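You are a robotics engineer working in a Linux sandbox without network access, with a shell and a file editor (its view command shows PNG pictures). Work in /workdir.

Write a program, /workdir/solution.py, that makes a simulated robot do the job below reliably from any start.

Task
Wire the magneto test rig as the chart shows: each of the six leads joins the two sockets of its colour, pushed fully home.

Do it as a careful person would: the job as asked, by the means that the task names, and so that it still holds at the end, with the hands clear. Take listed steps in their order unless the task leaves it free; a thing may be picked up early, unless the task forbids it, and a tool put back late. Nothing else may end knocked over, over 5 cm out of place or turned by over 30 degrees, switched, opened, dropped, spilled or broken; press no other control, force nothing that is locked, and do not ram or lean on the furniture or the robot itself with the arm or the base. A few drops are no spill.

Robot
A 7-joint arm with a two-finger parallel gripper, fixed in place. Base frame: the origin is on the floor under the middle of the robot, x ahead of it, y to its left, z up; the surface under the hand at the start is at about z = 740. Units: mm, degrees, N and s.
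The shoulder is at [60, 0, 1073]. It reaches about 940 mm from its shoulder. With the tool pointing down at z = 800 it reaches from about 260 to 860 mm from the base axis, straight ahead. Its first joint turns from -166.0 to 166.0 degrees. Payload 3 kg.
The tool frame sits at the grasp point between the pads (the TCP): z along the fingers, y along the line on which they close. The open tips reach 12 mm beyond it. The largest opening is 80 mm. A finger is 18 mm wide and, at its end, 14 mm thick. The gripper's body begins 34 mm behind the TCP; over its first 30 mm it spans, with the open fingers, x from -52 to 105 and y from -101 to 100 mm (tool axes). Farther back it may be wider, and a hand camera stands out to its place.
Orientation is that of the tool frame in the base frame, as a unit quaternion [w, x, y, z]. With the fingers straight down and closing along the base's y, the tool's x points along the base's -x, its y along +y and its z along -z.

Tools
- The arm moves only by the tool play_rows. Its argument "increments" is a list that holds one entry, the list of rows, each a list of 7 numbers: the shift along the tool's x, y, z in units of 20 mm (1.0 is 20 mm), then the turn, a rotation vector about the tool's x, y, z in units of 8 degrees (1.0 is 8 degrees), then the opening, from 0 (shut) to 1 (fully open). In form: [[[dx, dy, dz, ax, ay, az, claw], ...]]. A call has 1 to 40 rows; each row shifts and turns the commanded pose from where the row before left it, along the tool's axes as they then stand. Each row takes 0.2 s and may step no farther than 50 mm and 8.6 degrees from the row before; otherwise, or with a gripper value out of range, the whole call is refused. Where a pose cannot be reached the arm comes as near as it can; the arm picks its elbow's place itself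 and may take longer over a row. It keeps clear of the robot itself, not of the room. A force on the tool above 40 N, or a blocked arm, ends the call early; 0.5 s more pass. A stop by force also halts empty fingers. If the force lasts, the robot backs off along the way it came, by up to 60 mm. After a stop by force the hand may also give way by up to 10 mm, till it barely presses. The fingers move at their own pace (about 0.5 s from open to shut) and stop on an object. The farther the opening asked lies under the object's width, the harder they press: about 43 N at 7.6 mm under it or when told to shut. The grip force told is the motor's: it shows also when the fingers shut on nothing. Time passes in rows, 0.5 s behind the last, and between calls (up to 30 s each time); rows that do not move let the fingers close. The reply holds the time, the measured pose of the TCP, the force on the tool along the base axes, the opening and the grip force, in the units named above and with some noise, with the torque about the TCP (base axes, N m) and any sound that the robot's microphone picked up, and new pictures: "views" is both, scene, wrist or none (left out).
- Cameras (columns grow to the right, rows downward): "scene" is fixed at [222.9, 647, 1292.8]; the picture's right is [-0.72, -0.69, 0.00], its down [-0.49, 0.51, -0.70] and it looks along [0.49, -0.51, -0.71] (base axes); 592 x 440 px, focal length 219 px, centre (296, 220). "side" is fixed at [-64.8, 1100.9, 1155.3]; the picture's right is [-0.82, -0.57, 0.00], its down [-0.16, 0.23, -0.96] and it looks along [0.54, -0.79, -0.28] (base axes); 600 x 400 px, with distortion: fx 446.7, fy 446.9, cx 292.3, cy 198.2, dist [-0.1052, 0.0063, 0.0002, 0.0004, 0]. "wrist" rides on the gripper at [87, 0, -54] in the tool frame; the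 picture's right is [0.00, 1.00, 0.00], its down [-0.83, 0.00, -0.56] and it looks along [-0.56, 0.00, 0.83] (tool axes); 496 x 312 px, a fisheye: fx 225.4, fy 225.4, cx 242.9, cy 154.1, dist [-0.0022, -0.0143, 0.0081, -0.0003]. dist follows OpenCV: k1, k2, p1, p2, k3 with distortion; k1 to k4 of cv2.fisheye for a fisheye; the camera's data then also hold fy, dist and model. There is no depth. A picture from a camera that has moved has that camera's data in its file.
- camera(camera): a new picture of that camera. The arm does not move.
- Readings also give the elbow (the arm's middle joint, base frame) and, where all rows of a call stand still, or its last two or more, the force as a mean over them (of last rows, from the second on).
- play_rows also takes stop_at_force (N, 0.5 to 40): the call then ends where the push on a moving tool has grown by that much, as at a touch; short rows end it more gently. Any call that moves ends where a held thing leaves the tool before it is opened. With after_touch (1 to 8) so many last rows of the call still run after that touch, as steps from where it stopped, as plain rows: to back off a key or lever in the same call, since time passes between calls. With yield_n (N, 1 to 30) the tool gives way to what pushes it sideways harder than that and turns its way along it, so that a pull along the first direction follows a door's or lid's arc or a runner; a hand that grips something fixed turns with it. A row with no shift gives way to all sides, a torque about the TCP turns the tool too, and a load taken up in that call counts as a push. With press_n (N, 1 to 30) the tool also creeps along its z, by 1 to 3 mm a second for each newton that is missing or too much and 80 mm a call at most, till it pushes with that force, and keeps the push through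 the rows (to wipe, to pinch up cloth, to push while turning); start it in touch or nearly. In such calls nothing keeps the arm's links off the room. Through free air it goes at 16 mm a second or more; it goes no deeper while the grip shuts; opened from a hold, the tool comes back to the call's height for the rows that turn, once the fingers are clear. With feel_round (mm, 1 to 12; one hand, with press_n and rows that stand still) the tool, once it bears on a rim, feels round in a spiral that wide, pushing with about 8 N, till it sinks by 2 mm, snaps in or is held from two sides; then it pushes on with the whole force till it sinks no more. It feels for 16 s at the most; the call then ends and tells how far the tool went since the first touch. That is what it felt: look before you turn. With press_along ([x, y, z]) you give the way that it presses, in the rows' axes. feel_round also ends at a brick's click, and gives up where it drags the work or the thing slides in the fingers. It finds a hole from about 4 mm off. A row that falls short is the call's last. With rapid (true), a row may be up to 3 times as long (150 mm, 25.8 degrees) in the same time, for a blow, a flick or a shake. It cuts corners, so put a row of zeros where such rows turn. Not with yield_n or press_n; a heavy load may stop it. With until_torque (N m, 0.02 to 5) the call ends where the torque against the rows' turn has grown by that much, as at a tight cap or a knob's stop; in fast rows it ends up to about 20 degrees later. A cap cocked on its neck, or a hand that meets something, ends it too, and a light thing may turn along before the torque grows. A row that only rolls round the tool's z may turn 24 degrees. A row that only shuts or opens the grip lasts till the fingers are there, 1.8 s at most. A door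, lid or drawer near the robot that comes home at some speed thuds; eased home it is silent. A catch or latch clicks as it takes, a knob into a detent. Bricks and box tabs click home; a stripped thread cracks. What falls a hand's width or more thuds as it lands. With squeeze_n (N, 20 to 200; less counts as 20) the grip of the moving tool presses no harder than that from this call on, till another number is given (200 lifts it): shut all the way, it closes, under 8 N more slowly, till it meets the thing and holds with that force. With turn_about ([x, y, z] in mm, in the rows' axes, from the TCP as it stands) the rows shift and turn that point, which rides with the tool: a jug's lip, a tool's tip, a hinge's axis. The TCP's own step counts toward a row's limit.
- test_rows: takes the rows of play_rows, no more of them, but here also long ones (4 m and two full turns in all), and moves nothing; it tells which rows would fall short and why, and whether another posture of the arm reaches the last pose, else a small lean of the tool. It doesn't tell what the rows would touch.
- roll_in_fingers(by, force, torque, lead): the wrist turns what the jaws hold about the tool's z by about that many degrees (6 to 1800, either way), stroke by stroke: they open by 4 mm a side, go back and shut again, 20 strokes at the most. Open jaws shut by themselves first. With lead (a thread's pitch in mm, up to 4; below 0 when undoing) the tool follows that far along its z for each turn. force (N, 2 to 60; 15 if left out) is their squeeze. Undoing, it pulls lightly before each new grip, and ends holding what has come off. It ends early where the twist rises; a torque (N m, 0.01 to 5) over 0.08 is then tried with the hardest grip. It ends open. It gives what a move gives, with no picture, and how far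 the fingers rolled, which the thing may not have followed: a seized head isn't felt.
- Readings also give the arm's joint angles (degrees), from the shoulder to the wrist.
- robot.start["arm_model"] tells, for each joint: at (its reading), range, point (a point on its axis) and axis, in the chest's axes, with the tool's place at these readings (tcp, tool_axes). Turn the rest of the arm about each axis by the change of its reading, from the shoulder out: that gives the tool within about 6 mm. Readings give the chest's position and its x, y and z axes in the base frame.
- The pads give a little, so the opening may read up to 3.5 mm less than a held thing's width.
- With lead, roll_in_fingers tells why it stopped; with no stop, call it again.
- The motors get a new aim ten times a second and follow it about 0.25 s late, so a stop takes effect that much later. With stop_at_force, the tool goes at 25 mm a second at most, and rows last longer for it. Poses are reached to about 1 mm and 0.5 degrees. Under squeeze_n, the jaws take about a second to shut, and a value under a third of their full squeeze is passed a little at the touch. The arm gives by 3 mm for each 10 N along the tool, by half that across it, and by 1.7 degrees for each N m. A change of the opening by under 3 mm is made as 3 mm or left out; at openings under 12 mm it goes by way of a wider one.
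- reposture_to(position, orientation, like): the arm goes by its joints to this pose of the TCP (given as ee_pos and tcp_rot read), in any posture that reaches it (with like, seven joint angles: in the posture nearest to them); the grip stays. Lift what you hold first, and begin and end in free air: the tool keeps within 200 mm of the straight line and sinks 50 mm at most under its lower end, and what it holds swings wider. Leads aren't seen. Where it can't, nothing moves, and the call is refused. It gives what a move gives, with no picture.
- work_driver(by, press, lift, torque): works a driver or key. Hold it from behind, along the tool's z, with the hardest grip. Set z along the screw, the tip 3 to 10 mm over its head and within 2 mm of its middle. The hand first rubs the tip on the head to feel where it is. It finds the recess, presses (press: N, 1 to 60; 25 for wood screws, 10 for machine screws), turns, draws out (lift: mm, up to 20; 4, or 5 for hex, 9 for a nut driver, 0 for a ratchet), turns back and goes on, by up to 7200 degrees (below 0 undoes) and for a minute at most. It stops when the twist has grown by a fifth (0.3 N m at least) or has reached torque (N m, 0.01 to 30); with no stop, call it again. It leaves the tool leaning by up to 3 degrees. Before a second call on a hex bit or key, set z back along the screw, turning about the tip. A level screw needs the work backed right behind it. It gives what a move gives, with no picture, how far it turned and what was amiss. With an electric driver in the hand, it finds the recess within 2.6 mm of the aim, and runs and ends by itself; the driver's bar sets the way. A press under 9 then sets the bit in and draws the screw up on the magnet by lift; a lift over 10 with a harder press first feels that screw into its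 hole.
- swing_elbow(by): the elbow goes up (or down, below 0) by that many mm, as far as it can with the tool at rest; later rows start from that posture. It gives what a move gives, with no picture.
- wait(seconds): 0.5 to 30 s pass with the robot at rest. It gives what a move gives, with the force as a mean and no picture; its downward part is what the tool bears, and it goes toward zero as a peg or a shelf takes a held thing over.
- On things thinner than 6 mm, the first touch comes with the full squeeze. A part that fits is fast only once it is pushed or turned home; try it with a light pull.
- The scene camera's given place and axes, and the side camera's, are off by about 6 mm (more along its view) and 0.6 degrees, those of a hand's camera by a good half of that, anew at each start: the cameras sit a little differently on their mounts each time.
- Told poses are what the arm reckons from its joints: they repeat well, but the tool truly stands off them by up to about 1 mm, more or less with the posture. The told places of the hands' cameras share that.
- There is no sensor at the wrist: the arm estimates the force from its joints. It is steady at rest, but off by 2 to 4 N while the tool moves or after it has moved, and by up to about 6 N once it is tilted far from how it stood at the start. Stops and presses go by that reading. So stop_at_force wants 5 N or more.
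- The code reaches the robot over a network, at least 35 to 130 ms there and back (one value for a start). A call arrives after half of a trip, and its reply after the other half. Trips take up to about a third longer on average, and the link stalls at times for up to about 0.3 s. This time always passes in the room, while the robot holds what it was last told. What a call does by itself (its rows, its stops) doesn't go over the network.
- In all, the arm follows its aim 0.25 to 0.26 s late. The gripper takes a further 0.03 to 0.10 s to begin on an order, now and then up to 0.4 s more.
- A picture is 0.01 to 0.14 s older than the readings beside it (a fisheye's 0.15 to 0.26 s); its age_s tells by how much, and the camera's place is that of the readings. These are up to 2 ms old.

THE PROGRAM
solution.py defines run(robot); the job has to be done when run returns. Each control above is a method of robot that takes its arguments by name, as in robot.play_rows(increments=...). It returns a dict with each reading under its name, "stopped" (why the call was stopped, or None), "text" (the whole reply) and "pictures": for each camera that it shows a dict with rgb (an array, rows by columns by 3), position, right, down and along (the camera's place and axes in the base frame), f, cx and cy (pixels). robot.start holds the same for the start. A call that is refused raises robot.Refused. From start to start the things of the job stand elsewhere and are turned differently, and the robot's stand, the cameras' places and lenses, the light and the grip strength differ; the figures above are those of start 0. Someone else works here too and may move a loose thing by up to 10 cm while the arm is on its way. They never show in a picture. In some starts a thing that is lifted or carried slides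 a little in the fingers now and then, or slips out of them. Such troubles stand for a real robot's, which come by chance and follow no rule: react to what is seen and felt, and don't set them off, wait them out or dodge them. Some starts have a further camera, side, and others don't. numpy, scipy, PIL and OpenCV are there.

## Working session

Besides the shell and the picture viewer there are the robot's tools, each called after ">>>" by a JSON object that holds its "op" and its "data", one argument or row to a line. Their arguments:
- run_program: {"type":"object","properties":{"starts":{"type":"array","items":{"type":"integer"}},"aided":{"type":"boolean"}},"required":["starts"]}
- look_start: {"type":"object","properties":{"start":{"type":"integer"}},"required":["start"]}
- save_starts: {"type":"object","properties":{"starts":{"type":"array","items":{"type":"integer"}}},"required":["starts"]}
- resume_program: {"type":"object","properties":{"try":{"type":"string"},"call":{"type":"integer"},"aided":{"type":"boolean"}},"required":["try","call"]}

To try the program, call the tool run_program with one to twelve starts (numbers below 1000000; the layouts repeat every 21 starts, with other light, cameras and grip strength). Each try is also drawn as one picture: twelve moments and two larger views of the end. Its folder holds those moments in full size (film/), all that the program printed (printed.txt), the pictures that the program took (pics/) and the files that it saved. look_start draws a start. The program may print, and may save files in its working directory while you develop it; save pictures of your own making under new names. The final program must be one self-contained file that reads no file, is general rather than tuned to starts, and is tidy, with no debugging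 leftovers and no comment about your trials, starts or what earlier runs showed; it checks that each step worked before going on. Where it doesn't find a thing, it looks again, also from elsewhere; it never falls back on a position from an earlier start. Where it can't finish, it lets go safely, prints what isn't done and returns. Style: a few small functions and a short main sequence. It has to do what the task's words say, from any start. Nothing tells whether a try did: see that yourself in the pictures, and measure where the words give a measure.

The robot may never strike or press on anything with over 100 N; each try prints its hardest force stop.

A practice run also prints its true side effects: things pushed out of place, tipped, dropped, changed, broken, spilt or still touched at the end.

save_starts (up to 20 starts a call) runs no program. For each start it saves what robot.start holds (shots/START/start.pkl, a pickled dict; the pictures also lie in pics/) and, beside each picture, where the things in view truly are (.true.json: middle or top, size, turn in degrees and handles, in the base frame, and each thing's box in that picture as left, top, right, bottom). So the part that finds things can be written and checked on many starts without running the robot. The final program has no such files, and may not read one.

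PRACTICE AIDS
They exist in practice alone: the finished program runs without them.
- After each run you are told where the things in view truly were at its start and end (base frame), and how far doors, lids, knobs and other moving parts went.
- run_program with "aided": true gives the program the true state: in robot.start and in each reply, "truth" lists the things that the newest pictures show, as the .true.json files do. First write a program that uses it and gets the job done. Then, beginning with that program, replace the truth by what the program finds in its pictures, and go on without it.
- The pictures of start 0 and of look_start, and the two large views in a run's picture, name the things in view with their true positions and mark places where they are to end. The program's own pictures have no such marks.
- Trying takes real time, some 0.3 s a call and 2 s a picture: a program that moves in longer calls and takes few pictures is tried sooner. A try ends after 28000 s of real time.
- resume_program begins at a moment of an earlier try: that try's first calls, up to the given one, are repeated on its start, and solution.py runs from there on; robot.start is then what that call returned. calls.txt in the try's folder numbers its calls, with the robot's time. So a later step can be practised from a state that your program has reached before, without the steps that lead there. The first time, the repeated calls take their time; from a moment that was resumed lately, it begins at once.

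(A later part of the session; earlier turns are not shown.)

View /workdir/v/a.png

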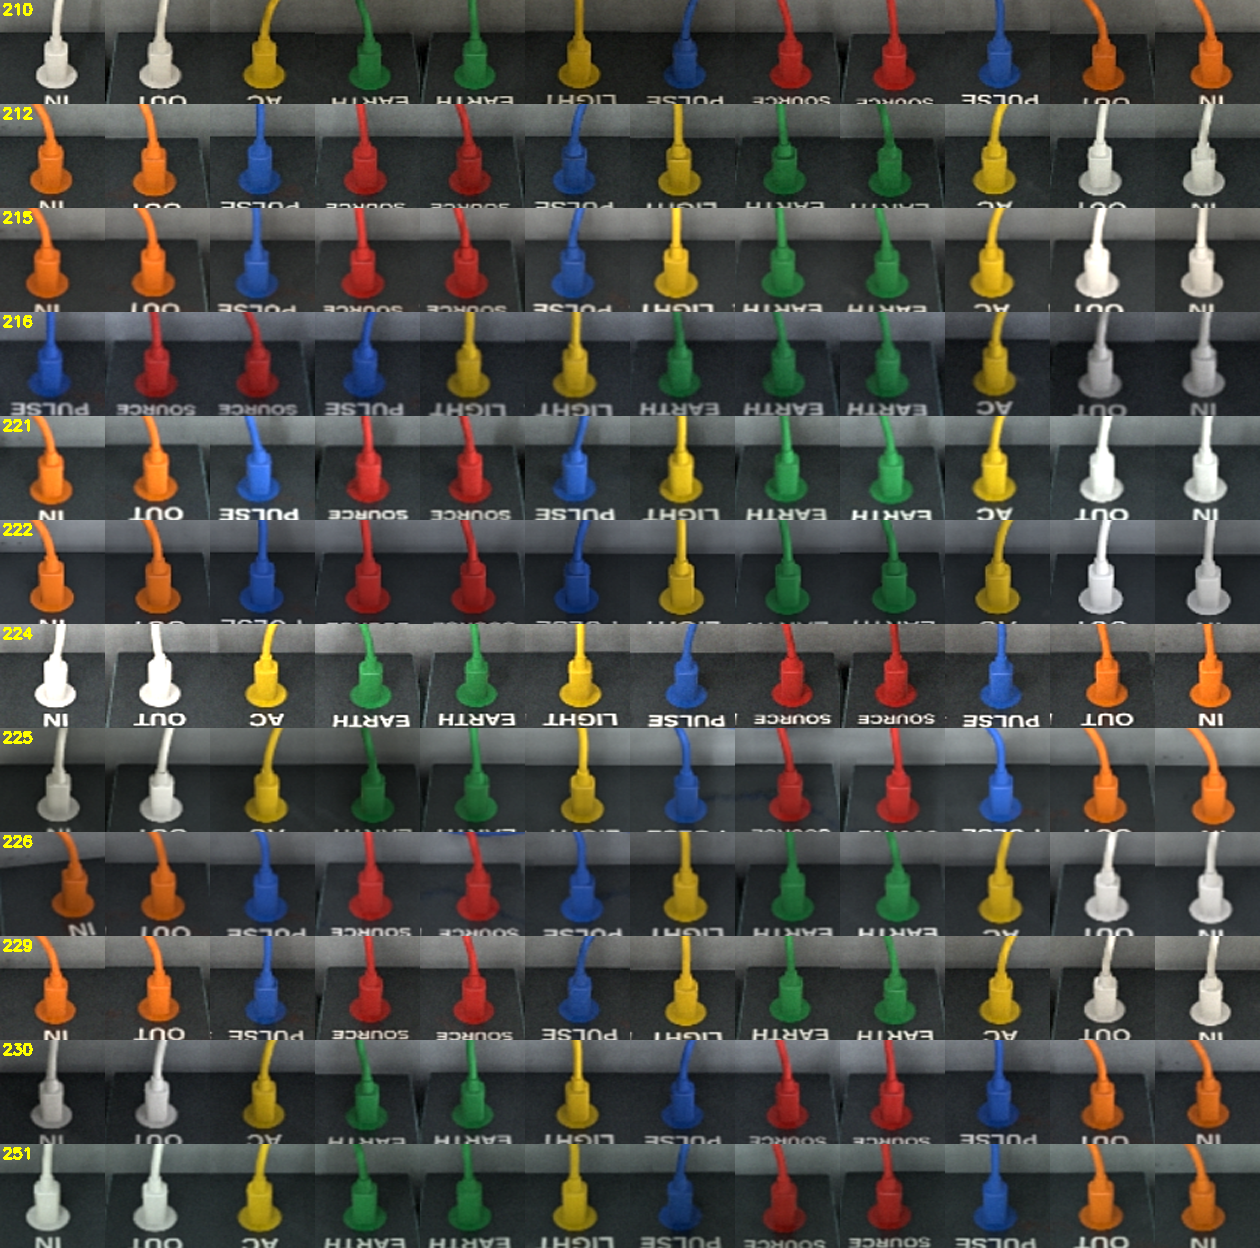

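View /workdir/runs/052_start221/film.png

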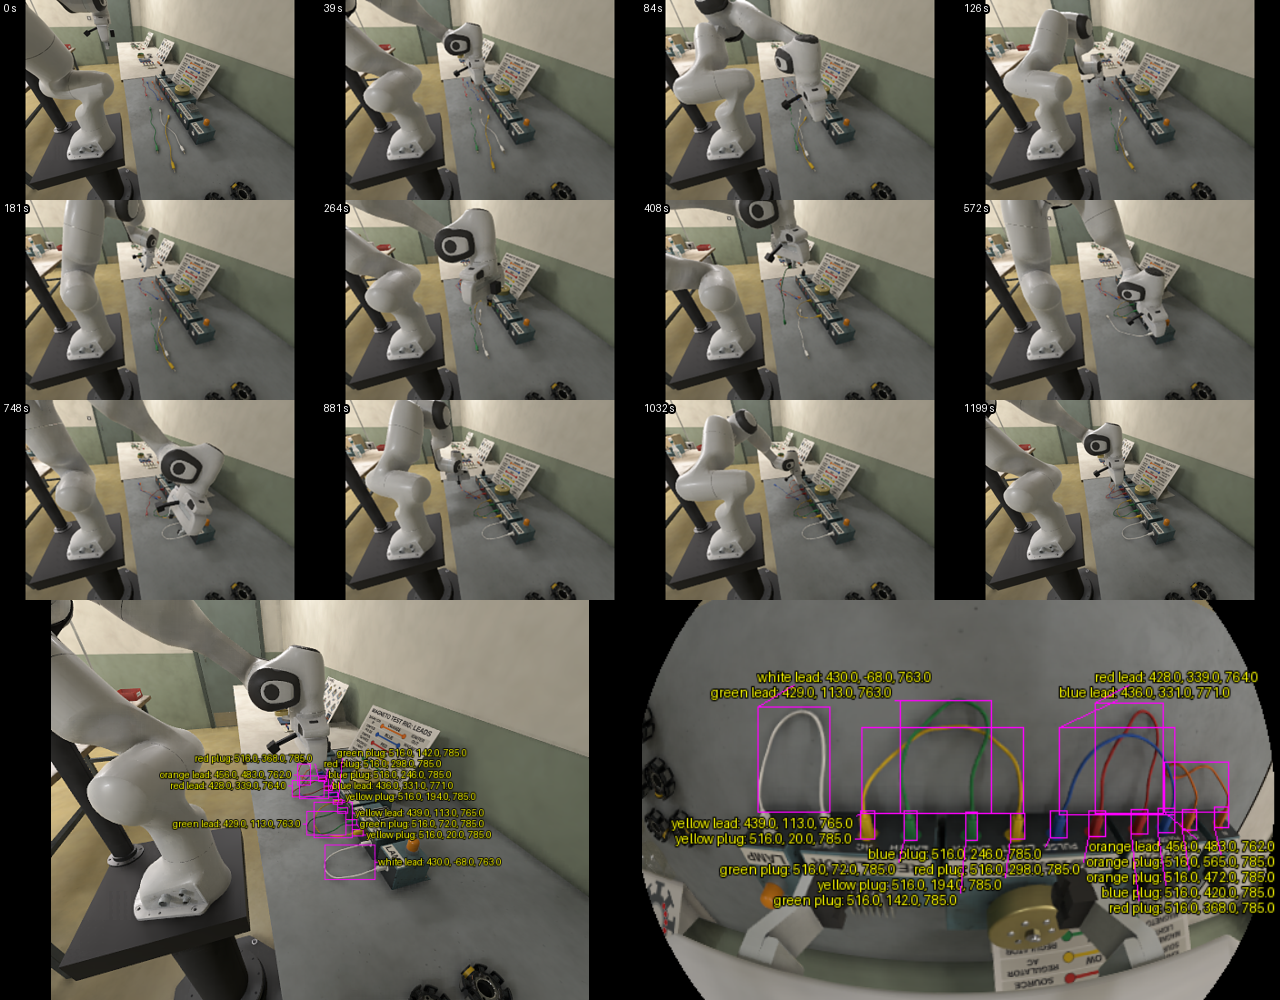

